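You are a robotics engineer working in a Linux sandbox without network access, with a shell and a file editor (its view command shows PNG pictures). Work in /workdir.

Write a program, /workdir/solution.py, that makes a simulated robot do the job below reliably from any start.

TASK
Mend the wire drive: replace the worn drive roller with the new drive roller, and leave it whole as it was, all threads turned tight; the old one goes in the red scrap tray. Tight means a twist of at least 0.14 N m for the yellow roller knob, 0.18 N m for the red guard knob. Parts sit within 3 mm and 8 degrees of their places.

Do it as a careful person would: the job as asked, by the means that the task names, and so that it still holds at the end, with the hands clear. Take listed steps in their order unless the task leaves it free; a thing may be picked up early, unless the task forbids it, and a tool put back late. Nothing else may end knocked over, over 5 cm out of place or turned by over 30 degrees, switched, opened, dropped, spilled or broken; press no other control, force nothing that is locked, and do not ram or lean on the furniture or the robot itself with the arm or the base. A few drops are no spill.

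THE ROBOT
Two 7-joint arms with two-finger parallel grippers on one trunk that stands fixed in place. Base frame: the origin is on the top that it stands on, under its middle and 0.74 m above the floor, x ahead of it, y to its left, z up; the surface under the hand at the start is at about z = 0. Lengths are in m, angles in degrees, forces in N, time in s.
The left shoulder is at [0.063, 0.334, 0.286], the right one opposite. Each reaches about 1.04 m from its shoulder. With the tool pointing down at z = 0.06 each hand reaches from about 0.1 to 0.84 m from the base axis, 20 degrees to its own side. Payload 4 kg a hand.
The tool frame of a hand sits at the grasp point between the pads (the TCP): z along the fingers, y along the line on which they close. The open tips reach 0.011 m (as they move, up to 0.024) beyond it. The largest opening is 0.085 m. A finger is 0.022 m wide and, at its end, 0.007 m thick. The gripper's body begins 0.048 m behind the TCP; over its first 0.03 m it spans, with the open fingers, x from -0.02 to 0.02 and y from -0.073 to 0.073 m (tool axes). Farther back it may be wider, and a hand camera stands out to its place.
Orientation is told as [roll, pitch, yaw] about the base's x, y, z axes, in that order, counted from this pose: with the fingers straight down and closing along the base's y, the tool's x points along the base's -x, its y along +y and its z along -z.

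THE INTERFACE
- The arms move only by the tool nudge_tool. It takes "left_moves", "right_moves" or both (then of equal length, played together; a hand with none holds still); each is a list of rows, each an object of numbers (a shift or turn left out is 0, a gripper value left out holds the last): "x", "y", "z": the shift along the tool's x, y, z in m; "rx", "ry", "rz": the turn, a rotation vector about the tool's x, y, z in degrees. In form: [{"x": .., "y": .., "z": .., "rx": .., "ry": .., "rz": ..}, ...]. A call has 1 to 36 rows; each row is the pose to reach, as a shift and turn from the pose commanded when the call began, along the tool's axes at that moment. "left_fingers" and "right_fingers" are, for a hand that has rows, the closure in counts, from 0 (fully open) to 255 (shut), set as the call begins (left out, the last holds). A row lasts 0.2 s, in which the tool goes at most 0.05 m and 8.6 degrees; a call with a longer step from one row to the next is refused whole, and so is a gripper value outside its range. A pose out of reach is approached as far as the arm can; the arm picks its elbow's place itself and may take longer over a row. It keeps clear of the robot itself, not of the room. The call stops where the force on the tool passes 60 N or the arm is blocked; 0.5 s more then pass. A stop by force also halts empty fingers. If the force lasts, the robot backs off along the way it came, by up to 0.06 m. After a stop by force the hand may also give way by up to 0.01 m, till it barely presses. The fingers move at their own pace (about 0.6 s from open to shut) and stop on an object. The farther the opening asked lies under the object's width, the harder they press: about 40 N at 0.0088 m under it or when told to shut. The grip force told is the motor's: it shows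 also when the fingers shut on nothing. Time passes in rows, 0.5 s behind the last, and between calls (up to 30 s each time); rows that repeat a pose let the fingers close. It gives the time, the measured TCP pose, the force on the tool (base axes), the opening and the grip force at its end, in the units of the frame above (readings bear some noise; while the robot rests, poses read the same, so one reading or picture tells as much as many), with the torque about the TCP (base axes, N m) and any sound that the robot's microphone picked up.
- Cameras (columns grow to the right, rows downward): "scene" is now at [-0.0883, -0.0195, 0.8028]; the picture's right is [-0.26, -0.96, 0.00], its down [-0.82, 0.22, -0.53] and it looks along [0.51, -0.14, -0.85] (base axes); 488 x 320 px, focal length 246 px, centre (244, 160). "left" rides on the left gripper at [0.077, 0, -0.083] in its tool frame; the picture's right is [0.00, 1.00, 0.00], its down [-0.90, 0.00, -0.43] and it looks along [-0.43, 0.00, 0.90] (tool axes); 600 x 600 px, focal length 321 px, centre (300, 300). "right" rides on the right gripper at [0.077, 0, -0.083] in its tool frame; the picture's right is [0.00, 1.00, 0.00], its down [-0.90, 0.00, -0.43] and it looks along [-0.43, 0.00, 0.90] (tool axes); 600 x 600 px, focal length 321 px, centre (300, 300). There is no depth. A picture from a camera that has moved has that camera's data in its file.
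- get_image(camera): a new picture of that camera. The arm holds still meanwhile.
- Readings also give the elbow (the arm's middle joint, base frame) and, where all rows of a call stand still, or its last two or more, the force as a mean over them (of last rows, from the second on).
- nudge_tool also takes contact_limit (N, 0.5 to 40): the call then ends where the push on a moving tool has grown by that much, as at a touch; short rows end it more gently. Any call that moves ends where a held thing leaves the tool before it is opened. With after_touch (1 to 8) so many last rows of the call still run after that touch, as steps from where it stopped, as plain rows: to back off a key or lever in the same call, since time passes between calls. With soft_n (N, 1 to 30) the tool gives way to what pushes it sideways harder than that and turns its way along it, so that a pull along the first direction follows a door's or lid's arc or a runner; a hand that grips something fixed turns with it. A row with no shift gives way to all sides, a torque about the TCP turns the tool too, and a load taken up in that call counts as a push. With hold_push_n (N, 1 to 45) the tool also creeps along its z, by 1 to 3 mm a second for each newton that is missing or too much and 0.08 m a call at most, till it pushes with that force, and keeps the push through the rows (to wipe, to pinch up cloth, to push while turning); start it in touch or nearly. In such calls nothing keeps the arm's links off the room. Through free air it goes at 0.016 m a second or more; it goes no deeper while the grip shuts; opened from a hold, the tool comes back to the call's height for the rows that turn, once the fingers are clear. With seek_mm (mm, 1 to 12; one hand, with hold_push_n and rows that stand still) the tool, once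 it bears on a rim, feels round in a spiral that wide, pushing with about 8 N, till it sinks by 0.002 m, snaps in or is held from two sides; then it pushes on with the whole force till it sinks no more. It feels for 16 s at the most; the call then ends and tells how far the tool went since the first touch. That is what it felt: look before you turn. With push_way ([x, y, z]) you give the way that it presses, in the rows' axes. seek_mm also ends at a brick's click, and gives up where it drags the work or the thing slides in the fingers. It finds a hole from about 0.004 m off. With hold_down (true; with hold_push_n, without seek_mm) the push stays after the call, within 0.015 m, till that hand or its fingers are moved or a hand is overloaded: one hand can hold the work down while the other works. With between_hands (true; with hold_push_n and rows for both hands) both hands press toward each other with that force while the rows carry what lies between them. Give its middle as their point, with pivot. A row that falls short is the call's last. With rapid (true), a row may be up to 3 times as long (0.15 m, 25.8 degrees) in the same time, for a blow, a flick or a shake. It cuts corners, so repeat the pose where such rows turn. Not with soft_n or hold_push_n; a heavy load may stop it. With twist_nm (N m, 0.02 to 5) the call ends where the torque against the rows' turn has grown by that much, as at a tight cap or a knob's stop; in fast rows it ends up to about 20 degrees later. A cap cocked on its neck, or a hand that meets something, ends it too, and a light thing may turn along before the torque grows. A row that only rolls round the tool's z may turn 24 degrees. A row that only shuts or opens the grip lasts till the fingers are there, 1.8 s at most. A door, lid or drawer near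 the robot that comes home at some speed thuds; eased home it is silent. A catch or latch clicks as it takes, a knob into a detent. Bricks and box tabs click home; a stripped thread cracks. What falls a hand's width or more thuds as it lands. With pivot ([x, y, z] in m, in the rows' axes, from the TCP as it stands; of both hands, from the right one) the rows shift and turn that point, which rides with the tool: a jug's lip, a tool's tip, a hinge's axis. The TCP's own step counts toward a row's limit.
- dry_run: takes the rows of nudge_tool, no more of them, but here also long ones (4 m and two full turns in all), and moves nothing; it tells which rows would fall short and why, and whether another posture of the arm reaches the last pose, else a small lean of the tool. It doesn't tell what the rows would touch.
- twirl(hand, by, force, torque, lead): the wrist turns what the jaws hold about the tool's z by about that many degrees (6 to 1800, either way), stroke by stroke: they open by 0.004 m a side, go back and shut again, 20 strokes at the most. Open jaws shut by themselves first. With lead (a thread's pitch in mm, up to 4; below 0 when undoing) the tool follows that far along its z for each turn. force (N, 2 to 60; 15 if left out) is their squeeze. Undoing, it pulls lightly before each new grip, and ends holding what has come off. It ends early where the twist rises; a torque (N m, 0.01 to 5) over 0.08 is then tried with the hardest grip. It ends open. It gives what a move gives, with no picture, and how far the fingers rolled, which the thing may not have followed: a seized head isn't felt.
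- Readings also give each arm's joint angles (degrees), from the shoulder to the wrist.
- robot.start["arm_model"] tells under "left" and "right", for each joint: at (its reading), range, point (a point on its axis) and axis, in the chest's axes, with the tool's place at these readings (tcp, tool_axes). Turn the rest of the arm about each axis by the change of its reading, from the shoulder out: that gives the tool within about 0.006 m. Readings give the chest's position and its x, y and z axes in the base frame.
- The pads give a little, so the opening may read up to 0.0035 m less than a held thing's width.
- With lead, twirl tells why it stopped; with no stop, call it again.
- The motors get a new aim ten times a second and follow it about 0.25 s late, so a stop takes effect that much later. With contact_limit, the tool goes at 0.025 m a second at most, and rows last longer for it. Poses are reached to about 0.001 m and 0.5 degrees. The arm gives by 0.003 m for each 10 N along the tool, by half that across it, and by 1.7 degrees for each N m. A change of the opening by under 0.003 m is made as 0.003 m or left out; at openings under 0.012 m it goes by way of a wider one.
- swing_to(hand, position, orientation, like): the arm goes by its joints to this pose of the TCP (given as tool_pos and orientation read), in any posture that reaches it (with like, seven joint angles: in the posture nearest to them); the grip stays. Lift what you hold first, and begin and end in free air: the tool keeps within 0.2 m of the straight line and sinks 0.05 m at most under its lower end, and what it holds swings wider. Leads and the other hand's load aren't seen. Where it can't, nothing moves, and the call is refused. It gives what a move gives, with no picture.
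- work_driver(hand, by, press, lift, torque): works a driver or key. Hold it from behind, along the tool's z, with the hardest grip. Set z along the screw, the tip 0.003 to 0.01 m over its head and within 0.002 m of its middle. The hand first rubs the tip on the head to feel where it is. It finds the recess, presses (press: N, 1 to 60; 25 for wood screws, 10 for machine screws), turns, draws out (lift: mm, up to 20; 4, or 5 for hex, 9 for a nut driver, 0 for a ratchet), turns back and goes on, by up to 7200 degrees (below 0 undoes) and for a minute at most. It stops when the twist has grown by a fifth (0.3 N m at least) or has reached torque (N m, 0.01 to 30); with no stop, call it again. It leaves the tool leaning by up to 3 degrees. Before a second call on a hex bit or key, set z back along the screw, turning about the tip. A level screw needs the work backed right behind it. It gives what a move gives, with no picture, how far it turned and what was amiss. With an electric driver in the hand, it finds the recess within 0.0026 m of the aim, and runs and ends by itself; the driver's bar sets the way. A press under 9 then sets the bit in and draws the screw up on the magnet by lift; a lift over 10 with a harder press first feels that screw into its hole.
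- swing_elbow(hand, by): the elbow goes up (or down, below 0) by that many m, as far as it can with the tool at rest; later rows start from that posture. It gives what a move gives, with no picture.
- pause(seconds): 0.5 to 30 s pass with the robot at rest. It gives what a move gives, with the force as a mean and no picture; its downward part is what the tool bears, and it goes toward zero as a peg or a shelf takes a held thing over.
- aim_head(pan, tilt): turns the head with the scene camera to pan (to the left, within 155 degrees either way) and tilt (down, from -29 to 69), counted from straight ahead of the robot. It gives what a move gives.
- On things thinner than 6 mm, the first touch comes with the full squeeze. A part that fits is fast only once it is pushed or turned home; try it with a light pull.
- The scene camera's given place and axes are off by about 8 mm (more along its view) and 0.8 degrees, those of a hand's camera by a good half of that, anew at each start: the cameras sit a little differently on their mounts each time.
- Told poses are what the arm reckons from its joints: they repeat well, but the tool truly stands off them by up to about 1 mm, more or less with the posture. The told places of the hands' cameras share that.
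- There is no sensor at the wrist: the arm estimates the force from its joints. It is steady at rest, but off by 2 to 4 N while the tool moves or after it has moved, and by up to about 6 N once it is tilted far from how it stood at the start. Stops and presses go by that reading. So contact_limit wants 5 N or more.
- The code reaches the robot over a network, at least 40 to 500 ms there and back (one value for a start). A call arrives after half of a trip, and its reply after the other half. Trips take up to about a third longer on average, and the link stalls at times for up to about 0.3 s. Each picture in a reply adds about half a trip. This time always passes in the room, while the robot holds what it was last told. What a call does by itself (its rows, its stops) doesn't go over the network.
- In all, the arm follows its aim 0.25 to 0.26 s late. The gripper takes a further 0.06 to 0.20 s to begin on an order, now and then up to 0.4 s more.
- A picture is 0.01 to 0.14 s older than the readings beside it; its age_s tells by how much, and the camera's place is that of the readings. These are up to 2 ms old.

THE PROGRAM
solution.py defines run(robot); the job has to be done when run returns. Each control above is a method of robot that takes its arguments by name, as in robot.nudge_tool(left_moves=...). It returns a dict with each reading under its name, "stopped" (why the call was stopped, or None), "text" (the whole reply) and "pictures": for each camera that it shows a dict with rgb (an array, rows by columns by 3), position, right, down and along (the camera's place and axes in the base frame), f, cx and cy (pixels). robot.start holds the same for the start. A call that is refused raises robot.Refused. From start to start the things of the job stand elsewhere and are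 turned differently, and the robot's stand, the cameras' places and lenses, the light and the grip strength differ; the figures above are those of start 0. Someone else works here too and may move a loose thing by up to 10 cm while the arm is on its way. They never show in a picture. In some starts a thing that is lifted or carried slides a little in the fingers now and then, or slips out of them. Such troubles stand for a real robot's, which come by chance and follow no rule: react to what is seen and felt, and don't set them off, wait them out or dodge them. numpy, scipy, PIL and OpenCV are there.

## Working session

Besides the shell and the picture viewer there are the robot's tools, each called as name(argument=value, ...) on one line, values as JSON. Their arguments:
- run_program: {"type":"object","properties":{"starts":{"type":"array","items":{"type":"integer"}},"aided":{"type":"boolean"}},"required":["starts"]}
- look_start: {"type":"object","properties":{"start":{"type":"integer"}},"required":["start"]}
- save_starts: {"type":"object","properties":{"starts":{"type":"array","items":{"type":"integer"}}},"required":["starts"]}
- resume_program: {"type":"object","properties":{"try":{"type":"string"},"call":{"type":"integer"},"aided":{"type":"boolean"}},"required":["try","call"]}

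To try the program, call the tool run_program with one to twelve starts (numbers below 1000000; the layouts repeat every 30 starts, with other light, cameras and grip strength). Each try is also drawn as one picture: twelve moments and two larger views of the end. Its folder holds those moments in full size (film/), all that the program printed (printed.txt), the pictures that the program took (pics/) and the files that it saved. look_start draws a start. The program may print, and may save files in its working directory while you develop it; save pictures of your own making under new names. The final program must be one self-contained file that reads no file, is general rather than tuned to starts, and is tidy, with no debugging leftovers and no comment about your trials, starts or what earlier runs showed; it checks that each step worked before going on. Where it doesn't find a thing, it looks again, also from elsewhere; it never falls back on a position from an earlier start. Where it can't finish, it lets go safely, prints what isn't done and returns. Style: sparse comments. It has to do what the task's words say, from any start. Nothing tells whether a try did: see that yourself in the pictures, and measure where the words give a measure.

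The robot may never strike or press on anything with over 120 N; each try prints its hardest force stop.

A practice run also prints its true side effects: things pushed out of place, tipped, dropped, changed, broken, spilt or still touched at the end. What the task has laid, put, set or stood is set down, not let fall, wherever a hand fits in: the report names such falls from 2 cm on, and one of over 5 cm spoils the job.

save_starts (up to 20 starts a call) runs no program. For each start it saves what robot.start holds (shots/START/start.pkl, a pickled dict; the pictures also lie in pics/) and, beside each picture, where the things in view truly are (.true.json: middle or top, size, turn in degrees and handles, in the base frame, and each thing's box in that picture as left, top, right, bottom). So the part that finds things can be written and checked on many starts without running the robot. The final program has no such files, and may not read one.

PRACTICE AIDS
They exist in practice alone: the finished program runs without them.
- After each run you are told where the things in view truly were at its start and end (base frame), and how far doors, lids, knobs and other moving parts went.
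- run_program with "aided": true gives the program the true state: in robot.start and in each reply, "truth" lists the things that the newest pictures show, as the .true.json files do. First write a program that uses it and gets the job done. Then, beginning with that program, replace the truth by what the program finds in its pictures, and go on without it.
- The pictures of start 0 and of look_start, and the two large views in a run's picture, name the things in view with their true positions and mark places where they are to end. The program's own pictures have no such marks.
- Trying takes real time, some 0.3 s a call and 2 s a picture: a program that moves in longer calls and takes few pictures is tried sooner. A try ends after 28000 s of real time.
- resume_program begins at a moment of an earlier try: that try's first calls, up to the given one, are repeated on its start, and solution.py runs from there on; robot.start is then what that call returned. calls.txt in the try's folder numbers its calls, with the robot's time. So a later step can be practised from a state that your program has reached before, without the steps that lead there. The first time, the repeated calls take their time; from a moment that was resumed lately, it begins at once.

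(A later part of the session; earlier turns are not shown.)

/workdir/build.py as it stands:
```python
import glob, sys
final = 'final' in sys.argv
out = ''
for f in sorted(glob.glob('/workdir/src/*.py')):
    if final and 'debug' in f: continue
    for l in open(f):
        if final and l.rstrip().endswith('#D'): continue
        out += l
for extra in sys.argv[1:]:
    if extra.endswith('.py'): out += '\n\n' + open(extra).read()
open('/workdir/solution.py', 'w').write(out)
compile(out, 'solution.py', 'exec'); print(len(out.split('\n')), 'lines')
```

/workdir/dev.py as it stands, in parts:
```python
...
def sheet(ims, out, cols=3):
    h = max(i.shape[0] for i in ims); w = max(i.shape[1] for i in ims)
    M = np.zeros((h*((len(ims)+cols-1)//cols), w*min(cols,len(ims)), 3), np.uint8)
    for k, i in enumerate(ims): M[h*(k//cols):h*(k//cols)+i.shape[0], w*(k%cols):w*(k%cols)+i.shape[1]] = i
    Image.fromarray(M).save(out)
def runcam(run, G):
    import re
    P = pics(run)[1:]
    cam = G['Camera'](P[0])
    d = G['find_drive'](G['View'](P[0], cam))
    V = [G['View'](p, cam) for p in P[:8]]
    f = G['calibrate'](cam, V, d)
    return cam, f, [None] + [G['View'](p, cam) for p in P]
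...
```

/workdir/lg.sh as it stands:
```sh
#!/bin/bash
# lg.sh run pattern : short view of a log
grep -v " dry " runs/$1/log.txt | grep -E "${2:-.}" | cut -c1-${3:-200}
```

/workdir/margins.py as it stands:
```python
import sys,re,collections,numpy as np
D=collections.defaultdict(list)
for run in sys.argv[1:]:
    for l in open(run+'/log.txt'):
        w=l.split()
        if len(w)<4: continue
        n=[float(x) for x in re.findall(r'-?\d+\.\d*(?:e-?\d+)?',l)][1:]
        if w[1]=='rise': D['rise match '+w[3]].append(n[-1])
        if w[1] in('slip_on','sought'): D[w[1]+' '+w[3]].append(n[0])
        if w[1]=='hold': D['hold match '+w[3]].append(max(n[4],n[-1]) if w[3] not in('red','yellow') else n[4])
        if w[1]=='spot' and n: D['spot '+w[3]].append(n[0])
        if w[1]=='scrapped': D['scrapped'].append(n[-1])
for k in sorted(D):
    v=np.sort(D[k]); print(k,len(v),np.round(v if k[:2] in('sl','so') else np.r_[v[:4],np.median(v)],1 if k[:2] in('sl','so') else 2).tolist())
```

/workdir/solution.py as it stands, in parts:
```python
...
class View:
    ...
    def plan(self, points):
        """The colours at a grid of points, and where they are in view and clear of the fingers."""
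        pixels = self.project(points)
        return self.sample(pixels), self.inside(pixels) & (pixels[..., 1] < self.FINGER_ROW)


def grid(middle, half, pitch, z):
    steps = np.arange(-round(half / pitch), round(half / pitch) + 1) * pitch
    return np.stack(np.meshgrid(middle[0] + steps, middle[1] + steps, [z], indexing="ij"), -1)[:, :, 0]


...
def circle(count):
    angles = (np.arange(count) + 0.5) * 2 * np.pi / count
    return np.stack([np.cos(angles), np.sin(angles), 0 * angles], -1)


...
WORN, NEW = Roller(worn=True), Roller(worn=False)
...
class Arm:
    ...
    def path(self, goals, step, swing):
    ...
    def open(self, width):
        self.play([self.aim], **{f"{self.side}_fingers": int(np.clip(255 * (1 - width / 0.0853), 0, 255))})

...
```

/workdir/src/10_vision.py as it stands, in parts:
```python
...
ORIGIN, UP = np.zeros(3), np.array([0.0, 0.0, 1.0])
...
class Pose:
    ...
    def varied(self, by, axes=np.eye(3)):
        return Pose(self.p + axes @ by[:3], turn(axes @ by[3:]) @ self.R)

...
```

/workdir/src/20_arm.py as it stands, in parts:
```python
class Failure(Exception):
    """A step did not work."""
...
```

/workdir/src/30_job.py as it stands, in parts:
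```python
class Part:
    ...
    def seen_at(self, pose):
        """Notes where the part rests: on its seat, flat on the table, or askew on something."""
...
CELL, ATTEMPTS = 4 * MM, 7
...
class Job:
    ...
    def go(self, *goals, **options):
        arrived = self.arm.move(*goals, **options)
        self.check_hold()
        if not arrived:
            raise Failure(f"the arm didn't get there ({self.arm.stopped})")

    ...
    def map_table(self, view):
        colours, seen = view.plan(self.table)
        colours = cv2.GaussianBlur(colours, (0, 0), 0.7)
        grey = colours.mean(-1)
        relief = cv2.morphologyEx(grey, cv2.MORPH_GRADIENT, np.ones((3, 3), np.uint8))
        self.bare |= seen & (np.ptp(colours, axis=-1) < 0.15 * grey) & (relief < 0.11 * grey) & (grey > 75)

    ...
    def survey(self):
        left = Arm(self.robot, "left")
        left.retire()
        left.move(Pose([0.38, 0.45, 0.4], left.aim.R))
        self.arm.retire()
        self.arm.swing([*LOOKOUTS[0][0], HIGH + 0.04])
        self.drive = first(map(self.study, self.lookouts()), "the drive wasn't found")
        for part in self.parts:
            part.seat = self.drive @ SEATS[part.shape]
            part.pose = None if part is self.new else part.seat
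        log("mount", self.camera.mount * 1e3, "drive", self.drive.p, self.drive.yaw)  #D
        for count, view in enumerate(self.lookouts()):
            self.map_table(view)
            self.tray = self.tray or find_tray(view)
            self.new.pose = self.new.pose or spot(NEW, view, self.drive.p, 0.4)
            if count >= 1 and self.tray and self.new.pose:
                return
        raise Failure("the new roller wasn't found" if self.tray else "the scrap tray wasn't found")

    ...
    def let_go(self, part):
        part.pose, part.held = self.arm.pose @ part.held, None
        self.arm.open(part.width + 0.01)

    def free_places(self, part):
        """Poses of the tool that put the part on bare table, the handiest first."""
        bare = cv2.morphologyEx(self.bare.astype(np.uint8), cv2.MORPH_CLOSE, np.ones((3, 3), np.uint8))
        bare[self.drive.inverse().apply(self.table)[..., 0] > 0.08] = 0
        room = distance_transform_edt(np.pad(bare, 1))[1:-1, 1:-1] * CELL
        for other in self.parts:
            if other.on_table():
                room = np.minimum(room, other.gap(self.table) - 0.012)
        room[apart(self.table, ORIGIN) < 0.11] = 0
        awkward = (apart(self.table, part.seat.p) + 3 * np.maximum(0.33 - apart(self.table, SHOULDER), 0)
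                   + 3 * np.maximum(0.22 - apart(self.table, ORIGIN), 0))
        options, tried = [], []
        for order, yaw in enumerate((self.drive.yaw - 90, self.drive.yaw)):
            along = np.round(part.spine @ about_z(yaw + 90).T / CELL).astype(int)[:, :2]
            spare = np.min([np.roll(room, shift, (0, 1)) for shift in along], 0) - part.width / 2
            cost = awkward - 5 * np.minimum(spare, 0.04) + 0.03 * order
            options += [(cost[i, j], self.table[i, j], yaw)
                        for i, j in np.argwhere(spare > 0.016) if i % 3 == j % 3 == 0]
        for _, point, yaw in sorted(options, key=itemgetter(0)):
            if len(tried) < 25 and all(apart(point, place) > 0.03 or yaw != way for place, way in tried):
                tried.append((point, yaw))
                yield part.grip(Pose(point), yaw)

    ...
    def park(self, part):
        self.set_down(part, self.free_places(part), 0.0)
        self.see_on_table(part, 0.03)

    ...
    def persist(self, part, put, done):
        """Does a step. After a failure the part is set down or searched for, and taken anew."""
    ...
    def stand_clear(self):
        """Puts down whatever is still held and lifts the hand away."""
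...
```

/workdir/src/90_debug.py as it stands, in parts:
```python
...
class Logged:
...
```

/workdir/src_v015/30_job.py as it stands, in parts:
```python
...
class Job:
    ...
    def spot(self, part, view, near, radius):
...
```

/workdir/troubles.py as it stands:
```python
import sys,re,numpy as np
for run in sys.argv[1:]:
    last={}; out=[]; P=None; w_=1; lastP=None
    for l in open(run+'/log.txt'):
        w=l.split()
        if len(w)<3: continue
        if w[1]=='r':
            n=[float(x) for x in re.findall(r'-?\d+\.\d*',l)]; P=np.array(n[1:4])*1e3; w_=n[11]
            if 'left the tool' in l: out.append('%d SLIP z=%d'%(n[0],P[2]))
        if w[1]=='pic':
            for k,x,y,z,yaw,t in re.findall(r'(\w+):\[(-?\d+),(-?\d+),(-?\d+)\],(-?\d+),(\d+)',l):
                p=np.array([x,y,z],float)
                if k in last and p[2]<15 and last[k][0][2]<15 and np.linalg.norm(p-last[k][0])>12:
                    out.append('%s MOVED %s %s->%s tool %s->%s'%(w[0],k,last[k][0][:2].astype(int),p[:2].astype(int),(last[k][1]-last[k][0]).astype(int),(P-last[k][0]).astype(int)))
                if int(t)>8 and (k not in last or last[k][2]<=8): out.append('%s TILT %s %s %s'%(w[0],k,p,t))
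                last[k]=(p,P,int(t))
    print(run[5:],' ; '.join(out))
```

run_program(starts=[8,10,11,12], aided=true)

```text
start 8: the program ran to its end; ended at 1198 s after 336 calls; force stops 0; side effects: none; picture: runs/019_start8/film.png
truly, at the start (base frame, m): new drive roller middle [0.39, -0.049, 0.006], turned -178.0 degrees; clear roller guard middle [0.375, -0.165, 0.108], turned -90.0 degrees; yellow roller knob middle [0.375, -0.165, 0.097], turned -90.0 degrees; red guard knob middle [0.375, -0.11, 0.122], turned -90.0 degrees; worn drive roller middle [0.375, -0.165, 0.082], turned -90.0 degrees; red scrap tray top [0.35, -0.39, 0.004], turned -90.0 degrees; drive leaflet middle [0.628, -0.234, 0.133], turned -90.0 degrees; red scrap tray middle [0.35, -0.39, 0.015], turned -90.0 degrees; mains rocker middle [0.445, 0.155, 0.017], turned -110.0 degrees; blue pointer knob middle [0.367, 0.155, 0.011], turned -130.0 degrees; yellow lamp lens middle [0.42, 0.23, 0.019], turned -90.0 degrees; green lamp lens middle [0.375, 0.23, 0.019], turned -90.0 degrees; red cable socket middle [0.29, 0.155, 0.017], turned -90.0 degrees
truly, at the end (base frame, m): new drive roller middle [0.375, -0.165, 0.082], turned -180.0 degrees; clear roller guard middle [0.375, -0.165, 0.108], turned -90.0 degrees; yellow roller knob middle [0.375, -0.165, 0.097], turned 91.0 degrees; red guard knob middle [0.375, -0.11, 0.123], turned 64.0 degrees; worn drive roller middle [0.363, -0.388, 0.01], turned -90.0 degrees; red scrap tray top [0.35, -0.39, 0.004], turned -90.0 degrees; drive leaflet middle [0.628, -0.234, 0.133], turned -90.0 degrees; blue pointer knob middle [0.367, 0.155, 0.011], turned -130.0 degrees; mains rocker middle [0.445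, 0.155, 0.017], turned -110.0 degrees; red cable socket middle [0.29, 0.155, 0.017], turned -90.0 degrees; red scrap tray middle [0.35, -0.39, 0.015], turned -90.0 degrees; panel leaflet middle [0.629, 0.415, 0.133], turned -90.0 degrees; green lamp lens middle [0.375, 0.23, 0.019], turned -90.0 degrees; yellow lamp lens middle [0.42, 0.23, 0.019], turned -90.0 degrees
  619.3 FAILURE the fingers missed the new roller
  635.9 located the new roller [352.82  -6.85   0.  ] 4.798 0.000 False
  650.9 FAILURE the new roller sits askew in the fingers
  657.2 FAILURE the new roller slipped out of the fingers
  671.4 located the new roller [335.84  63.07   0.  ] 27.142 0.000 False
Done: the new roller is fitted, both knobs are tight and the worn roller is in the tray.

start 10: the program ran to its end; ended at 1322 s after 349 calls; force stops 0; side effects: none; picture: runs/019_start10/film.png
truly, at the start (base frame, m): new drive roller middle [0.192, -0.15, 0.006], turned 137.0 degrees; clear roller guard middle [0.375, -0.165, 0.108], turned -90.0 degrees; yellow roller knob middle [0.375, -0.165, 0.097], turned -90.0 degrees; red guard knob middle [0.375, -0.11, 0.122], turned -90.0 degrees; worn drive roller middle [0.375, -0.165, 0.082], turned -90.0 degrees; red scrap tray top [0.35, -0.39, 0.004], turned -90.0 degrees; drive leaflet middle [0.584, -0.186, 0.133], turned -87.0 degrees; red scrap tray middle [0.35, -0.39, 0.015], turned -90.0 degrees; red cable socket middle [0.29, 0.155, 0.017], turned -90.0 degrees; blue pointer knob middle [0.367, 0.155, 0.011], turned -130.0 degrees; mains rocker middle [0.445, 0.155, 0.017], turned -110.0 degrees
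truly, at the end (base frame, m): new drive roller middle [0.375, -0.165, 0.082], turned -180.0 degrees; clear roller guard middle [0.375, -0.165, 0.108], turned -90.0 degrees; yellow roller knob middle [0.375, -0.165, 0.097], turned 73.0 degrees; red guard knob middle [0.375, -0.11, 0.123], turned 73.0 degrees; worn drive roller middle [0.363, -0.389, 0.01], turned -90.0 degrees; red scrap tray top [0.35, -0.39, 0.004], turned -90.0 degrees; drive leaflet middle [0.584, -0.186, 0.133], turned -87.0 degrees; blue pointer knob middle [0.367, 0.155, 0.011], turned -130.0 degrees; mains rocker middle [0.445, 0.155, 0.017], turned -110.0 degrees; red cable socket middle [0.29, 0.155, 0.017], turned -90.0 degrees; red scrap tray middle [0.35, -0.39, 0.015], turned -90.0 degrees; panel leaflet middle [0.629, 0.415, 0.133], turned -90.0 degrees; green lamp lens middle [0.375, 0.23, 0.019], turned -90.0 degrees; panel fuse middle [0.33, 0.23, 0.023], turned 180.0 degrees; yellow lamp lens middle [0.42, 0.23, 0.019], turned -90.0 degrees
  656.0 FAILURE the hand can't get at the new roller
  685.9 located the new roller [ 189.71 -149.59    0.  ] -43.737 0.000 False
  996.1 FAILURE the guard slipped out of the fingers
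 1015.6 located the guard [259.23 -14.26   0.  ] 0.592 0.000 False
Done: the new roller is fitted, both knobs are tight and the worn roller is in the tray.

start 11: the program ran to its end; ended at 1161 s after 300 calls; force stops 0; side effects: none; picture: runs/019_start11/film.png
truly, at the start (base frame, m): new drive roller middle [0.219, 0.025, 0.006], turned -111.0 degrees; clear roller guard middle [0.325, -0.115, 0.108], turned -90.0 degrees; yellow roller knob middle [0.325, -0.115, 0.097], turned -90.0 degrees; red guard knob middle [0.325, -0.06, 0.122], turned -90.0 degrees; worn drive roller middle [0.325, -0.115, 0.082], turned -90.0 degrees; red scrap tray top [0.3, -0.34, 0.004], turned -90.0 degrees; drive leaflet middle [0.548, -0.114, 0.133], turned -94.0 degrees; red scrap tray middle [0.3, -0.34, 0.015], turned -90.0 degrees; mains rocker middle [0.395, 0.205, 0.017], turned -110.0 degrees
truly, at the end (base frame, m): new drive roller middle [0.325, -0.115, 0.082], turned 0.0 degrees; clear roller guard middle [0.325, -0.115, 0.108], turned -90.0 degrees; yellow roller knob middle [0.325, -0.115, 0.097], turned 107.0 degrees; red guard knob middle [0.325, -0.06, 0.123], turned 64.0 degrees; worn drive roller middle [0.312, -0.338, 0.01], turned -90.0 degrees; red scrap tray top [0.3, -0.34, 0.004], turned -90.0 degrees; drive leaflet middle [0.548, -0.114, 0.133], turned -94.0 degrees; panel leaflet middle [0.579, 0.465, 0.133], turned -90.0 degrees; blue pointer knob middle [0.317, 0.205, 0.011], turned -130.0 degrees; mains rocker middle [0.395, 0.205, 0.017], turned -110.0 degrees; red cable socket middle [0.24, 0.205, 0.017], turned -90.0 degrees; red scrap tray middle [0.3, -0.34, 0.015], turned -90.0 degrees; yellow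 lamp lens middle [0.37, 0.28, 0.019], turned -90.0 degrees; green lamp lens middle [0.325, 0.28, 0.019], turned -90.0 degrees; panel fuse middle [0.28, 0.28, 0.023], turned 180.0 degrees
Done: the new roller is fitted, both knobs are tight and the worn roller is in the tray.

start 12: the program ran to its end; ended at 1127 s after 295 calls; force stops 0; side effects: none; picture: runs/019_start12/film.png
truly, at the start (base frame, m): new drive roller middle [0.389, -0.001, 0.006], turned 106.0 degrees; clear roller guard middle [0.375, -0.115, 0.108], turned -90.0 degrees; yellow roller knob middle [0.375, -0.115, 0.097], turned -90.0 degrees; red guard knob middle [0.375, -0.06, 0.122], turned -90.0 degrees; worn drive roller middle [0.375, -0.115, 0.082], turned -90.0 degrees; red scrap tray top [0.35, -0.34, 0.004], turned -90.0 degrees; red scrap tray middle [0.35, -0.34, 0.015], turned -90.0 degrees; mains rocker middle [0.445, 0.205, 0.017], turned -110.0 degrees; drive leaflet middle [0.614, -0.203, 0.133], turned -91.0 degrees; blue pointer knob middle [0.367, 0.205, 0.011], turned -130.0 degrees; yellow lamp lens middle [0.42, 0.28, 0.019], turned -90.0 degrees; red cable socket middle [0.29, 0.205, 0.017], turned -90.0 degrees; green lamp lens middle [0.375, 0.28, 0.019], turned -90.0 degrees
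truly, at the end (base frame, m): new drive roller middle [0.375, -0.115, 0.082], turned 180.0 degrees; clear roller guard middle [0.375, -0.115, 0.108], turned -90.0 degrees; yellow roller knob middle [0.375, -0.115, 0.097], turned -134.0 degrees; red guard knob middle [0.375, -0.06, 0.123], turned 8.0 degrees; worn drive roller middle [0.36, -0.34, 0.01], turned -90.0 degrees; red scrap tray top [0.35, -0.34, 0.004], turned -90.0 degrees; drive leaflet middle [0.614, -0.203, 0.133], turned -91.0 degrees; blue pointer knob middle [0.367, 0.205, 0.011], turned -130.0 degrees; mains rocker middle [0.445, 0.205, 0.017], turned -110.0 degrees; red cable socket middle [0.29, 0.205, 0.017], turned -90.0 degrees; red scrap tray middle [0.35, -0.34, 0.015], turned -90.0 degrees; panel leaflet middle [0.629, 0.465, 0.133], turned -90.0 degrees; green lamp lens middle [0.375, 0.28, 0.019], turned -90.0 degrees; panel fuse middle [0.33, 0.28, 0.023], turned 180.0 degrees; yellow lamp lens middle [0.42, 0.28, 0.019], turned -90.0 degrees
  597.1 FAILURE the new roller sits askew in the fingers
Done: the new roller is fitted, both knobs are tight and the worn roller is in the tray.
```

```bash
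cd /workdir && python troubles.py runs/019*; python margins.py runs/019_*; ./lg.sh 019_start8 "pic|pick|FAIL|spot|hold|slid|resting|located" 190 | awk '$1>590 && $1<660'; echo; ./lg.sh 019_start12 "pick|FAIL|hold|slid" 190 | awk '$1>570 && $1<640'; echo; grep -E " dry |FAIL|pick" runs/019_start10/log.txt | awk '$1>590 && $1<720' | cut -c1-230 | awk 'NR<8 || /FAIL|pick/' ; grep -c " dry " runs/019_start10/log.txt
```

```text
019_start10 994 SLIP z=46
019_start11 
019_start12 
019_start8 628.5 MOVED new [390 -49]->[354  -5] tool [  11 -339  178]->[  0   0 203] ; 656 SLIP z=173 ; 663.9 MOVED new [354  -5]->[337  64] tool [-3  1 20]->[-20  77 203]
hold match guard 21 [0.36, 0.71, 0.79, 0.8, 0.86]
hold match new 15 [0.69, 0.7, 0.75, 0.76, 0.81]
hold match red 20 [0.77, 0.78, 0.79, 0.8, 0.86]
hold match worn 8 [0.81, 0.86, 0.87, 0.87, 0.88]
hold match yellow 20 [0.76, 0.79, 0.82, 0.82, 0.84]
rise match guard 8 [0.81, 0.82, 0.85, 0.88, 0.88]
rise match new 4 [0.72, 0.74, 0.79, 0.81, 0.77]
rise match red 36 [0.88, 0.9, 0.9, 0.9, 0.93]
rise match worn 4 [0.82, 0.85, 0.91, 0.92, 0.88]
rise match yellow 35 [0.79, 0.84, 0.84, 0.86, 0.9]
scrapped 4 [0.83, 0.92, 0.94, 0.96, 0.93]
slip_on guard 4 [-0.8, -0.6, -0.4, -0.1]
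slip_on new 4 [-0.3, -0.0, 0.0, 0.3]
slip_on red 4 [-0.2, -0.1, 0.1, 4.9]
slip_on yellow 4 [-2.1, 0.2, 5.0, 5.4]
sought red 1 [0.2]
sought yellow 2 [-0.2, -0.1]
spot Guard 19 [0.8, 0.8, 0.8, 0.82, 0.9]
spot Knob 32 [0.93, 0.94, 0.94, 0.95, 0.97]
spot Roller 17 [0.74, 0.79, 0.81, 0.82, 0.89]
  595.7   pic 33 (new:[390,-49,6],-178,0 cle:[215,-36,6],-90,0 yel:[394,11,9],0,0 red:[311,-13,9],-1,0 wor:[363,-388,10],-90,0)
  599.4   pic 34 (new:[390,-49,6],-178,0 cle:[215,-36,6],-90,0 yel:[394,11,9],0,0 red:[311,-13,9],-1,0 wor:[363,-388,10],-90,0)
  613.0 pick the new roller ([388.48 -50.17  25.  ] -87.884 0.000 0.010)
  619.3 FAILURE the fingers missed the new roller
  628.5   pic 35 (new:[354,-5,6],-175,0 cle:[215,-36,6],-90,0 yel:[394,11,9],0,0 red:[311,-13,9],-1,0 wor:[363,-388,10],-90,0)
  632.2   pic 36 (new:[354,-5,6],-175,0 cle:[215,-36,6],-90,0 yel:[394,11,9],0,0 red:[311,-13,9],-1,0 wor:[363,-388,10],-90,0)
  635.9   pic 37 (new:[354,-5,6],-175,0 cle:[215,-36,6],-90,0 yel:[394,11,9],0,0 red:[311,-13,9],-1,0 wor:[363,-388,10],-90,0)
  635.9 resting ((0.900 [352.82  -6.85  -1.15] 5 2) (0.900 [352.82  -6.86  -1.15] 5 2) (0.900 [352.82  -6.86  -1.14] 5 2))
  635.9 located the new roller [352.82  -6.85   0.  ] 4.798 0.000 False
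  640.1   pic 38 (new:[354,-5,6],-175,0 cle:[215,-36,6],-90,0 yel:[394,11,9],0,0 red:[311,-13,9],-1,0 wor:[363,-388,10],-90,0)
  640.1 spot the Roller ((0.950 [ 0.353  -0.0061 -0.    ] 4.769))
  641.9   pic 39 (new:[354,-5,6],-175,0 cle:[215,-36,6],-90,0 yel:[394,11,9],0,0 red:[311,-13,9],-1,0 wor:[363,-388,10],-90,0)
  641.9 spot the Roller ((0.930 [ 0.3531 -0.0065 -0.    ] 4.822))
  643.0   pic 40 (new:[354,-5,6],-175,0 cle:[215,-36,6],-90,0 yel:[394,11,9],0,0 red:[311,-13,9],-1,0 wor:[363,-388,10],-90,0)
  643.0 spot the Roller ((0.910 [ 0.353  -0.0063 -0.    ] 4.883))
  643.0 pick the new roller ([349.71  -4.8   26.59] -25.117 10.000 0.002)
  648.5   pic 41 (new:[354,-5,6],-175,0 cle:[215,-36,6],-90,0 yel:[394,11,9],0,0 red:[311,-13,9],-1,0 wor:[363,-388,10],-90,0)
  648.5 hold the new roller [ 1.36 -0.13 26.68] 30.234 0.850
  650.9 FAILURE the new roller sits askew in the fingers
  657.2 FAILURE the new roller slipped out of the fingers

  589.4 pick the new roller ([387.09  -0.82  25.  ] -88.154 0.000 0.008)
  594.6 hold the new roller [ 0.93 -0.24 26.5 ] 104.183 0.759
  597.1 FAILURE the new roller sits askew in the fingers
  601.7 hold the new roller [ 0.93 -0.22 26.5 ] 104.243 0.763
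  617.5 pick the new roller ([417.43  46.92  25.  ] -75.709 0.000 0.006)
  623.0 hold the new roller [ 0.66 -0.27 24.9 ] 90.513 0.694
  623.0 slid the new roller [-1.28 -0.29 27.14] 1.313 0.771
  631.0 hold the new roller [-1.22 -0.25 27.14] 91.144 0.770
  631.0 slid the new roller [ 0.18 -0.21 25.38] 0.994 0.847
  632.8 hold the new roller [ 0.14 -0.24 25.38] 90.377 0.820

  628.8 dry [ 0.3616 -0.3892  0.029 ] 0.000 every row is in reach
  656.0 dry [ 0.1891 -0.1496  0.025 ] -42.871 right hand would fall short: row 5 (row 5: joint 4 at its end (1 is at the shoulder); short by 0.011 m and 0.0 degrees; no clear posture reaches the last pose from here; it does with t
  656.0 dry [ 0.1891 -0.1496  0.025 ] -132.871 right hand would fall short: row 9 (row 9: joint 4 at its end (1 is at the shoulder); short by 0.036 m and 0.0 degrees; no clear posture reaches the last pose from here; it does with 
  656.0 dry [ 0.1891 -0.1496  0.025 ] -222.871 right hand would fall short: row 12 (row 12: joint 4, 7 at its end (1 is at the shoulder); short by 0.021 m and 0.0 degrees; no clear posture reaches the last pose from here; it does 
  656.0 dry [ 0.1891 -0.1496  0.025 ] -312.871 right hand would fall short: row 16 (row 16: the arm would meet the robot's body; short by 0.028 m and 0.0 degrees; no clear posture reaches the last pose from here; it does with the 
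  656.0 dry [ 0.1891 -0.1496  0.025 ] -72.871 right hand would fall short: row 6 (row 6: joint 4 at its end (1 is at the shoulder); short by 0.036 m and 0.0 degrees; no clear posture reaches the last pose from here; it does with t
  656.0 dry [ 0.1891 -0.1496  0.025 ] -57.871 right hand would fall short: row 6 (row 6: joint 4 at its end (1 is at the shoulder); short by 0.036 m and 0.0 degrees; no clear posture reaches the last pose from here; it does with t
  656.0 FAILURE the hand can't get at the new roller
  698.5 pick the new roller ([ 187.65 -147.45   26.59] -45.064 10.000 0.027)
37
```

```bash
cd /workdir && python - <<'E'
p='src/30_job.py'; s=open(p).read()
def rep(a,b):
    global s
    assert s.count(a)==1,a
    s=s.replace(a,b)
rep('''            self.new.pose = self.new.pose or spot(NEW, view, self.drive.p, 0.4)
''','''            roller = spot(NEW, view, self.drive.p, 0.4)
            if roller:
                self.new.seen_at(roller)
''')
open(p,'w').write(s)
E
python build.py; cat > t17.py <<'E'
import sys,re; sys.path.insert(0,'.')
exec(open('solution.py').read())
from dev import *
def log(*a): pass
ims=[]
for run in sys.argv[1:]:
    cam,f,V=runcam(run,globals())
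    job=Job.__new__(Job); job.table=grid((0.25, -0.05), 0.36, CELL, 0.0); job.bare=np.zeros(job.table.shape[:2],bool)
    for v in V[1:11]: job.map_table(v)
    col=np.zeros(job.table.shape); 
    for v in V[9:11]:
        c,s=v.plan(job.table); col[s]=c[s]
    im=np.clip(col,0,255).astype(np.uint8); im[~job.bare]=im[~job.bare]//2+np.array([0,0,100],np.uint8)
    im=cv2.resize(im,None,fx=3,fy=3,interpolation=cv2.INTER_NEAREST)
    last={}
    for l in open(run+'/log.txt'):
        if 'scrap the' in l: break
        for k,x,y,z in re.findall(r'(\w+):\[(-?\d+),(-?\d+),(-?\d+)\]',l): last[k]=np.array([x,y,z],float)/1e3
    for k,p in last.items():
        i,j=((p-job.table[0,0])[:2]/CELL*3+1).astype(int); cv2.circle(im,(int(j),int(i)),8,{'red':(255,0,0),'yel':(255,255,0),'cle':(255,128,0)}.get(k,(0,255,0)),2)
    ims.append(im[::-1,::-1])
sheet(ims,'view/a.png',2)
E
python t17.py runs/019_start{8,10,11,12}; grep -B3 -A1 "hold the guard.* 0.3[0-9]*$" runs/019*/log.txt | cut -c1-220
```

```text
1176 lines
runs/019_start10/log.txt-  336.4     r [0.375, -0.1651, 0.1855] [0.1, 0.2, -89.9] F [0.3, 1.0, -2.5] Tz -0.17 w 0.054 J (36 15 11 114 -4 51 67) 
runs/019_start10/log.txt-  340.0     r [0.2513, -0.0145, 0.0572] [0.1, 0.1, -89.5] F [-0.1, 0.1, -0.3] Tz 0.0 w 0.054 J (60 32 2 120 -2 28 34) 
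runs/019_start10/log.txt-  340.0   pic 20 (new:[192,-150,6],137,0 cle:[252,-14,35],-90,0 yel:[375,-165,97],-90,0 red:[372,-14,9],-2,0 wor:[375,-165,82],-90,0)
runs/019_start10/log.txt:  340.0 hold the guard [-0.19  0.77 23.1 ] 90.074 0.359
runs/019_start10/log.txt-  340.0 slid the guard [-0.37 -0.14 28.05] 0.451 0.886
```

View /workdir/view/a.png

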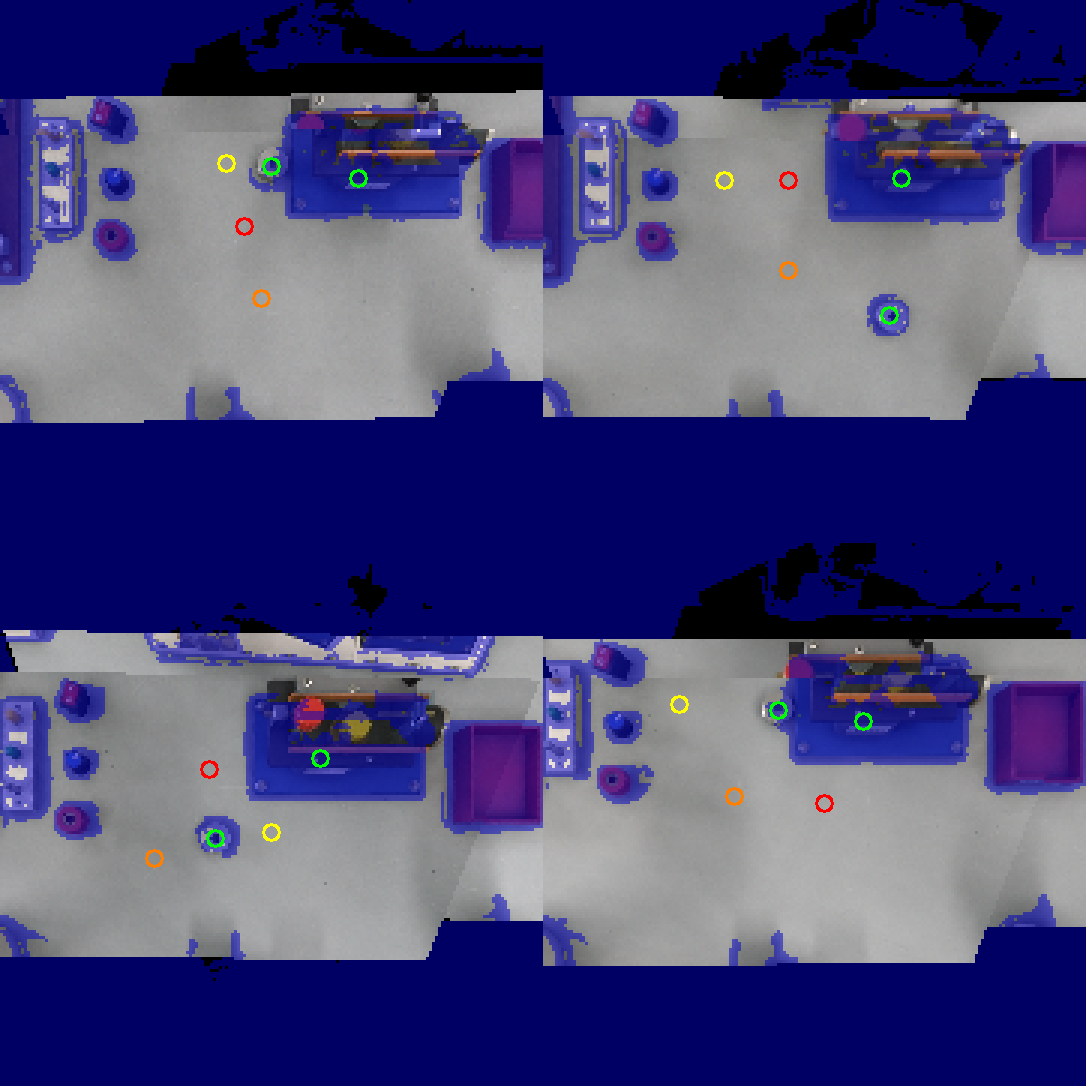

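```bash
cd /workdir && sed -i 's/other.gap(self.table) - 0.012/other.gap(self.table) - 0.022/' src/30_job.py && cat > x_drop.py <<'E'
_log = log
def log(*items):
    if items[0] in ("FAILURE", "located"):
        items = (items[0].lower() + ":",) + items[1:]
    _log(*items)

def run(robot):
    robot = Logged(robot); job = Job(robot); job.survey()
    red, yellow, guard, worn, new = job.parts
    rng = np.random.default_rng(int(job.new.pose.p[0] * 1e5))
    def cycles(part, count):
        for k in range(count):
            once = [True]
            def put(part):
                if once:
                    once.clear()
                    job.go(job.arm.aim.varied(np.array([rng.normal() * .004, rng.normal() * .004, rng.uniform(0, .05), 0, 0, rng.normal() * .08])))
                    job.let_go(part)
                    raise Failure("DROPPED")
                job.park(part)
            log("===== drop", part.name, k)
            try:
                job.persist(part, put, Part.on_table)
                job.persist(part, job.mount, Part.seated)
            except Failure as f:
                print("GAVE UP", part.name, k, f); log("GAVE UP", f); job.stand_clear(); return False
        job.persist(part, job.park, Part.on_table)
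        return True
    job.persist(red, job.park, Part.on_table)
    if cycles(guard, 6):
        job.persist(yellow, job.park, Part.on_table)
        if cycles(worn, 5):
            job.persist(new, job.mount, Part.seated)
            cycles(new, 3)
    job.stand_clear()
E
python build.py x_drop.py
```

```text
1213 lines
```

run_program(starts=[13,14], aided=true)

```text
start 13: the program ran to its end; ended at 661 s after 146 calls; force stops 0; side effects: none; picture: runs/020_start13/film.png
truly, at the start (base frame, m): new drive roller middle [0.35, 0.052, 0.006], turned 179.0 degrees; clear roller guard middle [0.325, -0.115, 0.108], turned -90.0 degrees; yellow roller knob middle [0.325, -0.115, 0.097], turned -90.0 degrees; red guard knob middle [0.325, -0.06, 0.122], turned -90.0 degrees; red scrap tray top [0.3, -0.34, 0.004], turned -90.0 degrees; drive leaflet middle [0.56, -0.144, 0.133], turned -90.0 degrees; mains rocker middle [0.395, 0.205, 0.017], turned -110.0 degrees; red scrap tray middle [0.3, -0.34, 0.015], turned -90.0 degrees; blue pointer knob middle [0.317, 0.205, 0.011], turned -130.0 degrees
truly, at the end (base frame, m): new drive roller middle [0.35, 0.052, 0.006], turned 179.0 degrees; clear roller guard middle [0.433, -0.11, 0.006], turned -88.0 degrees; yellow roller knob middle [0.325, -0.115, 0.097], turned -90.0 degrees; red guard knob middle [0.239, 0.023, 0.009], turned 115.0 degrees; worn drive roller middle [0.325, -0.115, 0.082], turned -90.0 degrees; red scrap tray top [0.3, -0.34, 0.004], turned -90.0 degrees; drive leaflet middle [0.561, -0.144, 0.133], turned -90.0 degrees; red scrap tray middle [0.3, -0.34, 0.015], turned -90.0 degrees; panel leaflet middle [0.579, 0.465, 0.133], turned -90.0 degrees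; mains rocker middle [0.395, 0.205, 0.017], turned -110.0 degrees; blue pointer knob middle [0.317, 0.205, 0.011], turned -130.0 degrees; red cable socket middle [0.24, 0.205, 0.017], turned -90.0 degrees
GAVE UP the guard 0 the hand can't get at the guard

start 14: the program ran to its end; ended at 485 s after 146 calls; force stops 0; side effects: none; picture: runs/020_start14/film.png
truly, at the start (base frame, m): new drive roller middle [0.304, 0.021, 0.006], turned 127.0 degrees; clear roller guard middle [0.275, -0.165, 0.108], turned -90.0 degrees; yellow roller knob middle [0.275, -0.165, 0.097], turned -90.0 degrees; red guard knob middle [0.275, -0.11, 0.122], turned -90.0 degrees; red scrap tray top [0.25, -0.39, 0.004], turned -90.0 degrees; drive leaflet middle [0.461, -0.247, 0.133], turned -88.0 degrees; red scrap tray middle [0.25, -0.39, 0.015], turned -90.0 degrees; mains rocker middle [0.345, 0.155, 0.017], turned -110.0 degrees
truly, at the end (base frame, m): new drive roller middle [0.304, 0.021, 0.006], turned 127.0 degrees; clear roller guard middle [0.281, -0.15, 0.114], turned -92.0 degrees; yellow roller knob middle [0.275, -0.165, 0.097], turned -90.0 degrees; red guard knob middle [0.215, -0.016, 0.009], turned -3.0 degrees; worn drive roller middle [0.275, -0.165, 0.082], turned -91.0 degrees; red scrap tray top [0.25, -0.39, 0.004], turned -90.0 degrees; drive leaflet middle [0.461, -0.247, 0.133], turned -88.0 degrees; panel leaflet middle [0.529, 0.415, 0.133], turned -90.0 degrees; red scrap tray middle [0.25, -0.39, 0.015], turned -90.0 degrees; blue pointer knob middle [0.267, 0.155, 0.011], turned -130.0 degrees; mains rocker middle [0.345, 0.155, 0.017], turned -110.0 degrees; red cable socket middle [0.19, 0.155, 0.017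], turned -90.0 degrees
GAVE UP the guard 0 the arm didn't get there (None)
```

```bash
cd /workdir && ./lg.sh 020_start13 "pic|pick|failure|resting|located" 200 | awk '$1>300' | head -16; echo; ./lg.sh 020_start14 "." 200 | awk '$1>315' | head -70; cat mont.py; ls runs/020_start14/pics | tail -4
```

```text
  335.8   pic 15 (new:[350,52,6],179,0 cle:[325,-115,108],-90,0 yel:[325,-115,97],-90,0 red:[325,-60,128],176,0 wor:[325,-115,82],-90,0)
  410.3   pic 16 (new:[350,52,6],179,0 cle:[325,-115,108],-90,0 yel:[325,-115,97],-90,0 red:[325,-60,128],175,0 wor:[325,-115,82],-90,0)
  459.4   pic 17 (new:[350,52,6],179,0 cle:[325,-115,108],-90,0 yel:[325,-115,97],-90,0 red:[325,-60,134],-65,0 wor:[325,-115,82],-90,0)
  470.3   pic 18 (new:[350,52,6],179,0 cle:[325,-115,108],-90,0 yel:[325,-115,97],-90,0 red:[239,23,42],116,0)
  478.7   pic 19 (new:[350,52,6],179,0 cle:[325,-115,108],-90,0 yel:[325,-115,97],-90,0 red:[239,23,9],115,0 wor:[325,-115,82],-90,0)
  485.1   pic 20 (new:[350,52,6],179,0 cle:[325,-115,108],-90,0 yel:[325,-115,97],-90,0 red:[239,23,9],115,0 wor:[325,-115,82],-90,0)
  490.7   pic 21 (new:[350,52,6],179,0 cle:[326,-115,108],-90,0 yel:[325,-115,97],-90,0 red:[239,23,9],115,0 wor:[325,-115,82],-90,0)
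  496.3 failure: DROPPED
  512.9   pic 22 (new:[350,52,6],179,0 cle:[433,-110,6],-88,0 yel:[325,-115,97],-90,0 red:[239,23,9],115,0 wor:[325,-115,82],-90,0)
  517.2   pic 23 (new:[350,52,6],179,0 cle:[433,-110,6],-88,0 yel:[325,-115,97],-90,0 red:[239,23,9],115,0 wor:[325,-115,82],-90,0)
  521.4   pic 24 (new:[350,52,6],179,0 cle:[433,-110,6],-88,0 yel:[325,-115,97],-90,0 red:[239,23,9],115,0 wor:[325,-115,82],-90,0)
  521.4 resting ((0.750 [ 432.71 -109.55   -0.14] 2 1) (0.750 [ 432.71 -109.56   -0.15] 2 1) (0.750 [ 432.71 -109.56   -0.15] 2 1))
  521.4 located: the guard [ 432.71 -109.55    0.  ] 1.626 0.000 False
  525.6 failure: the hand can't get at the guard
  534.7   pic 25 (new:[350,52,6],179,0 cle:[433,-110,6],-88,0 yel:[325,-115,97],-90,0 red:[239,23,9],115,0 wor:[325,-115,82],-90,0)
  539.0   pic 26 (new:[350,52,6],179,0 cle:[433,-110,6],-88,0 yel:[325,-115,97],-90,0 red:[239,23,9],115,0 wor:[325,-115,82],-90,0)

  316.3     r [0.2747, -0.1648, 0.1254] [0.3, 0.0, -90.1] F [-0.8, -0.8, -0.4] Tz -0.15 w 0.0655 J (35 13 -2 133 1 34 51) 
  318.3     r [0.2748, -0.1648, 0.1256] [0.4, 0.0, -90.1] F [-0.7, -0.7, 0.1] Tz -0.14 w 0.054 J (35 13 -2 133 1 34 51) 
  318.3   pic 21 (new:[304,21,6],127,0 cle:[275,-165,108],-90,0 yel:[275,-165,97],-90,0 red:[215,-16,9],-3,0 wor:[275,-165,82],-90,0)
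  318.3 hold the guard [ 0.03 -0.06 23.6 ] 90.078 0.862
  320.8     r [0.2749, -0.1641, 0.1576] [0.4, 0.1, -90.1] F [0.4, -1.0, -0.5] Tz -0.18 w 0.054 J (35 8 -3 130 1 41 51) 
  322.0     r [0.2772, -0.1574, 0.1839] [0.3, -0.1, -78.4] F [0.6, 0.1, -0.9] Tz -0.17 w 0.054 J (34 6 -5 126 1 48 62) 
  323.0     r [0.2772, -0.1574, 0.1837] [0.3, -0.1, -78.4] F [0.6, 0.1, -0.5] Tz -0.17 w 0.0641 J (34 6 -5 126 1 48 62) 
  323.0 failure: DROPPED
  324.5     r [0.2768, -0.1575, 0.2095] [0.3, -0.1, -78.4] F [-1.5, 0.7, -1.7] Tz -0.46 w 0.0641 J (34 3 -5 123 1 53 62) 
  325.5     r [0.2769, -0.1575, 0.2095] [0.3, -0.1, -78.4] F [-1.5, 0.5, -1.7] Tz -0.45 w 0.0851 J (34 3 -5 123 1 53 62) 
  329.3     r [0.2777, -0.1576, 0.2099] [-0.1, -0.2, 179.9] F [0.4, -0.2, -1.0] Tz -0.22 w 0.0851 J (37 3 -1 123 0 54 -38) 
  329.3   pic 22 (new:[304,21,6],127,0 cle:[283,-152,113],-92,53 yel:[275,-165,97],-90,0 red:[215,-16,9],-3,0 wor:[275,-165,82],-88,0)
  333.1     r [0.2777, -0.1573, 0.2096] [0.1, -0.1, -90.0] F [-1.3, -0.2, -1.5] Tz -0.17 w 0.0851 J (32 4 -7 123 1 54 51) 
  333.1   pic 23 (new:[304,21,6],127,0 cle:[283,-152,113],-92,53 yel:[275,-165,97],-90,0 red:[215,-16,9],-3,0 wor:[275,-165,82],-88,0)
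  337.1     r [0.2774, -0.1573, 0.2099] [0.1, 0.0, -0.2] F [-0.3, -0.2, 0.6] Tz -0.29 w 0.0851 J (26 4 -13 123 1 54 140) 
  337.1   pic 24 (new:[304,21,6],127,0 cle:[283,-152,113],-92,53 yel:[275,-165,97],-90,0 red:[215,-16,9],-3,0 wor:[275,-165,82],-88,0)
  337.1 resting ((0.820 [ 277.07 -149.96  109.12] -2 53) (0.820 [ 277.09 -149.95  109.13] -2 53) (0.820 [ 283.84 -150.21  114.22] -2 127))
  337.1 located: the guard [ 277.07 -149.96  109.12] -2.143 52.916 False
  341.1     r [0.2774, -0.1573, 0.2099] [0.1, 0.0, -0.2] F [-0.3, -0.2, 0.6] Tz -0.29 w 0.068 J (26 4 -13 123 1 54 140) 
  342.6     r [0.2768, -0.1573, 0.2685] [0.1, 0.0, -0.2] F [-1.7, -1.0, -0.8] Tz -0.16 w 0.068 J (25 -1 -12 115 0 66 142) 
  346.7     r [0.2893, -0.1526, 0.268] [-25.1, 0.2, -92.0] F [-1.0, 0.4, -0.1] Tz -0.06 w 0.068 J (27 16 2 100 -12 86 66) 
  348.3     r [0.2893, -0.152, 0.1682] [-25.1, -0.2, -92.0] F [-0.4, 2.1, 0.9] Tz 0.0 w 0.068 J (28 25 3 110 -13 69 70) 
  349.3     r [0.2894, -0.152, 0.1684] [-25.0, -0.2, -92.0] F [-0.4, 2.1, 0.8] Tz 0.0 w 0.068 J (28 24 3 110 -13 69 70) 
  349.3 pick the guard ([ 289.04 -150.39  128.14] -92.143 25.000 -0.009)
  352.9     r [0.2894, -0.152, 0.1279] [-25.1, -0.2, -92.0] F [0.0, -0.3, -0.9] Tz -0.14 w 0.068 J (28 29 3 112 -14 62 72) 
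  354.7     r [0.2978, -0.1522, 0.1265] [-21.9, 0.6, -92.2] F [9.4, -2.8, -7.2] Tz -0.2 w 0.0212 J (28 28 3 114 -14 59 72) 
  355.9     r [0.2892, -0.1516, 0.1283] [-25.1, -0.1, -92.3] F [-0.2, 0.6, -1.2] Tz -0.17 w 0.0704 J (27 29 2 112 -14 62 72) 
  355.9 failure: the fingers missed the guard
  358.6     r [0.2888, -0.1524, 0.2102] [-25.1, -0.1, -92.3] F [-1.0, 0.1, -0.6] Tz -0.18 w 0.0704 J (27 21 2 106 -12 76 68) 
  359.6     r [0.2889, -0.1524, 0.2102] [-25.1, -0.1, -92.3] F [-1.0, 0.1, -0.6] Tz -0.2 w 0.0851 J (27 21 2 106 -12 76 68) 
  363.9     r [0.2776, -0.1514, 0.2096] [0.1, 0.1, 179.9] F [-0.4, -1.7, -2.0] Tz -0.27 w 0.0851 J (42 4 3 123 0 54 -39) 
  363.9   pic 25 (new:[304,21,6],127,0 cle:[290,-151,115],-91,90 yel:[275,-165,97],-90,0 red:[215,-16,9],-3,0 wor:[275,-165,82],-89,0)
  367.7     r [0.2774, -0.1512, 0.2095] [-0.1, 0.2, -90.0] F [-0.6, -0.1, -3.0] Tz -0.05 w 0.0851 J (36 4 -3 122 0 54 51) 
  367.7   pic 26 (new:[304,21,6],127,0 cle:[290,-151,115],-91,90 yel:[275,-165,97],-90,0 red:[215,-16,9],-3,0 wor:[275,-165,82],-89,0)
  371.4     r [0.2774, -0.1519, 0.2101] [0.1, -0.1, 0.0] F [-0.3, 0.1, -1.5] Tz -0.14 w 0.0851 J (30 4 -9 122 1 54 140) 
  371.4   pic 27 (new:[304,21,6],127,0 cle:[290,-151,115],-91,90 yel:[275,-165,97],-90,0 red:[215,-16,9],-3,0 wor:[275,-165,82],-89,0)
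  371.4 resting ((0.700 [ 282.56 -149.06  115.3 ] -2 90) (0.700 [ 282.56 -149.05  115.3 ] -2 90) (0.700 [ 282.58 -149.04  115.3 ] -2 90))
  371.4 located: the guard [ 282.56 -149.06  115.3 ] -1.603 90.353 False
  375.3     r [0.2774, -0.1518, 0.2101] [0.1, -0.1, 0.0] F [-0.2, 0.1, -1.5] Tz -0.12 w 0.0684 J (30 4 -9 122 1 54 140) 
  377.0     r [0.2771, -0.1521, 0.2711] [0.2, -0.1, 0.0] F [-0.3, -1.2, -0.2] Tz -0.2 w 0.0684 J (30 -1 -9 114 0 66 141) 
  381.0     r [0.2819, -0.1508, 0.2705] [25.0, 0.1, -91.6] F [-0.7, -0.5, -3.1] Tz -0.18 w 0.0684 J (12 -13 -40 127 16 49 27) 
  383.0     r [0.2817, -0.1511, 0.1706] [25.1, 0.1, -91.6] F [-1.1, -0.4, -2.5] Tz -0.27 w 0.0684 J (12 7 -54 140 52 37 -20) 
  384.0     r [0.2815, -0.151, 0.1704] [25.0, 0.1, -91.6] F [-1.3, -0.5, -2.6] Tz -0.29 w 0.0684 J (12 7 -54 140 52 37 -20) 
  384.0 pick the guard ([ 281.38 -149.03  130.67] -91.603 25.000 0.009)
  387.6     r [0.2821, -0.1508, 0.1309] [25.0, 0.1, -91.6] F [-0.3, 1.0, -4.1] Tz -0.24 w 0.0684 J (23 17 -48 144 71 38 -44) 
  393.3     r [0.2673, -0.1504, 0.128] [22.9, 0.1, -92.0] F [-34.3, -0.9, 0.9] Tz -0.98 w 0.0275 J (23 16 -49 144 67 38 -42) 
  394.9     r [0.2673, -0.1504, 0.1277] [22.9, 0.3, -92.0] F [-1.8, 0.9, -2.6] Tz -0.45 w 0.0704 J (23 16 -49 145 67 37 -42) 
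  394.9 failure: the fingers missed the guard
  397.5     r [0.2792, -0.1504, 0.2126] [24.9, 0.2, -91.6] F [-0.8, -0.2, -1.9] Tz -0.39 w 0.0704 J (7 -5 -51 135 29 39 8) 
  397.5 failure: the arm didn't get there (None)
  398.6     r [0.2793, -0.1504, 0.2126] [24.9, 0.2, -91.6] F [-0.8, -0.3, -1.9] Tz -0.37 w 0.0704 J (7 -5 -51 135 29 39 8) 
  399.8     r [0.2789, -0.1501, 0.26] [24.9, 0.2, -91.6] F [-0.9, -0.3, -0.7] Tz -0.35 w 0.0704 J (11 -12 -42 129 16 47 25) 
  406.3     r [0.2443, -0.1635, 0.2803] [0.2, -0.3, -0.3] F [-1.4, -1.6, -0.7] Tz -0.12 w 0.0704 J (34 -6 -7 117 -1 68 139) 
  407.3     r [0.2443, -0.1634, 0.2803] [-0.1, 0.0, 0.0] F [-1.2, -0.7, -1.5] Tz -0.17 w 0.0851 J (34 -6 -7 117 -1 69 139) 
  411.9     r [0.2758, -0.153, 0.2219] [-0.3, -0.3, -148.7] F [-1.0, 0.7, -3.3] Tz -0.18 w 0.0851 J (29 3 -10 121 0 56 -8) 
  413.7     r [0.2822, -0.1507, 0.2096] [0.2, -0.2, -179.6] F [-0.1, 1.1, -2.5] Tz -0.07 w 0.0851 J (31 5 -8 122 1 54 -39) 
  413.7   pic 28 (new:[304,21,6],127,0 cle:[281,-151,114],-92,58 yel:[275,-165,97],-90,0 red:[215,-16,9],-3,0 wor:[275,-165,82],-90,0)
  417.5     r [0.283, -0.1506, 0.2094] [0.0, 0.2, -89.9] F [0.9, -1.6, -1.2] Tz -0.19 w 0.0851 J (31 5 -8 122 1 54 51) 
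  417.5   pic 29 (new:[304,21,6],127,0 cle:[281,-151,114],-92,58 yel:[275,-165,97],-90,0 red:[215,-16,9],-3,0 wor:[275,-165,82],-90,0)
  421.3     r [0.2822, -0.1506, 0.2098] [-0.1, -0.1, -0.2] F [0.3, 0.4, -2.2] Tz -0.26 w 0.0851 J (24 5 -16 122 2 54 139) 
  421.3   pic 30 (new:[304,21,6],127,0 cle:[281,-151,114],-92,58 yel:[275,-165,97],-90,0 red:[215,-16,9],-3,0 wor:[275,-165,82],-90,0)
  421.3 resting ((0.820 [ 275.12 -148.57  110.72] -2 58) (0.820 [ 275.12 -148.57  110.71] -2 58) (0.820 [ 275.12 -148.57  110.71] -2 58))
  421.3 located: the guard [ 275.12 -148.57  110.72] -1.999 57.533 False
  425.4     r [0.2821, -0.1506, 0.2097] [-0.1, -0.1, -0.3] F [0.3, 0.4, -2.1] Tz -0.24 w 0.0684 J (24 5 -16 122 2 54 139) 
  426.9     r [0.2824, -0.1508, 0.27] [-0.1, -0.1, -0.3] F [-0.2, 0.6, -0.6] Tz -0.27 w 0.0684 J (23 0 -16 114 0 66 141) 
  431.0     r [0.2879, -0.1506, 0.2694] [-25.1, -0.2, -91.7] F [-0.2, 1.8, 0.0] Tz -0.07 w 0.0684 J (21 17 -6 100 -10 86 64) 
  432.6     r [0.288, -0.1512, 0.1694] [-25.1, -0.2, -91.7] F [-0.6, -0.4, -2.0] Tz -0.17 w 0.0684 J (23 25 -4 110 -11 68 67) 
  433.6     r [0.2878, -0.1505, 0.1695] [-25.0, -0.2, -92.2] F [-1.3, 1.2, -0.6] Tz 0.04 w 0.0684 J (23 24 -4 110 -11 68 67) 
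  433.6 pick the guard ([ 287.36 -148.87  129.34] -91.999 25.000 -0.008)
  437.2     r [0.2877, -0.1502, 0.1287] [-25.1, -0.2, -92.2] F [0.6, 0.8, -0.5] Tz -0.06 w 0.0684 J (23 29 -4 112 -11 61 68) 
import sys
from PIL import Image, ImageDraw
def mont(files, out, cols=3, rot=True, size=None, crop=None):
    ims=[]
    for f in files:
        im=Image.open(f).convert('RGB')
        if crop: im=im.crop(crop)
        if rot and 'scene' not in f: im=im.rotate(180)
        if size: im=im.resize((size,int(size*im.height/im.width)),Image.LANCZOS)
        ImageDraw.Draw(im).text((3,3),f.split('/')[-1],fill=(0,255,255))
        ims.append(im)
    w=max(i.width for i in ims);h=max(i.height for i in ims)
    rows=(len(ims)+cols-1)//cols
    M=Image.new('RGB',(w*min(cols,len(ims)),h*rows))
    for i,im in enumerate(ims): M.paste(im,(w*(i%cols),h*(i//cols)))
    M.save(out)
if __name__=='__main__':
    mont(sys.argv[2:],sys.argv[1])
152_right.json
152_right.png
154_right.json
154_right.png
```

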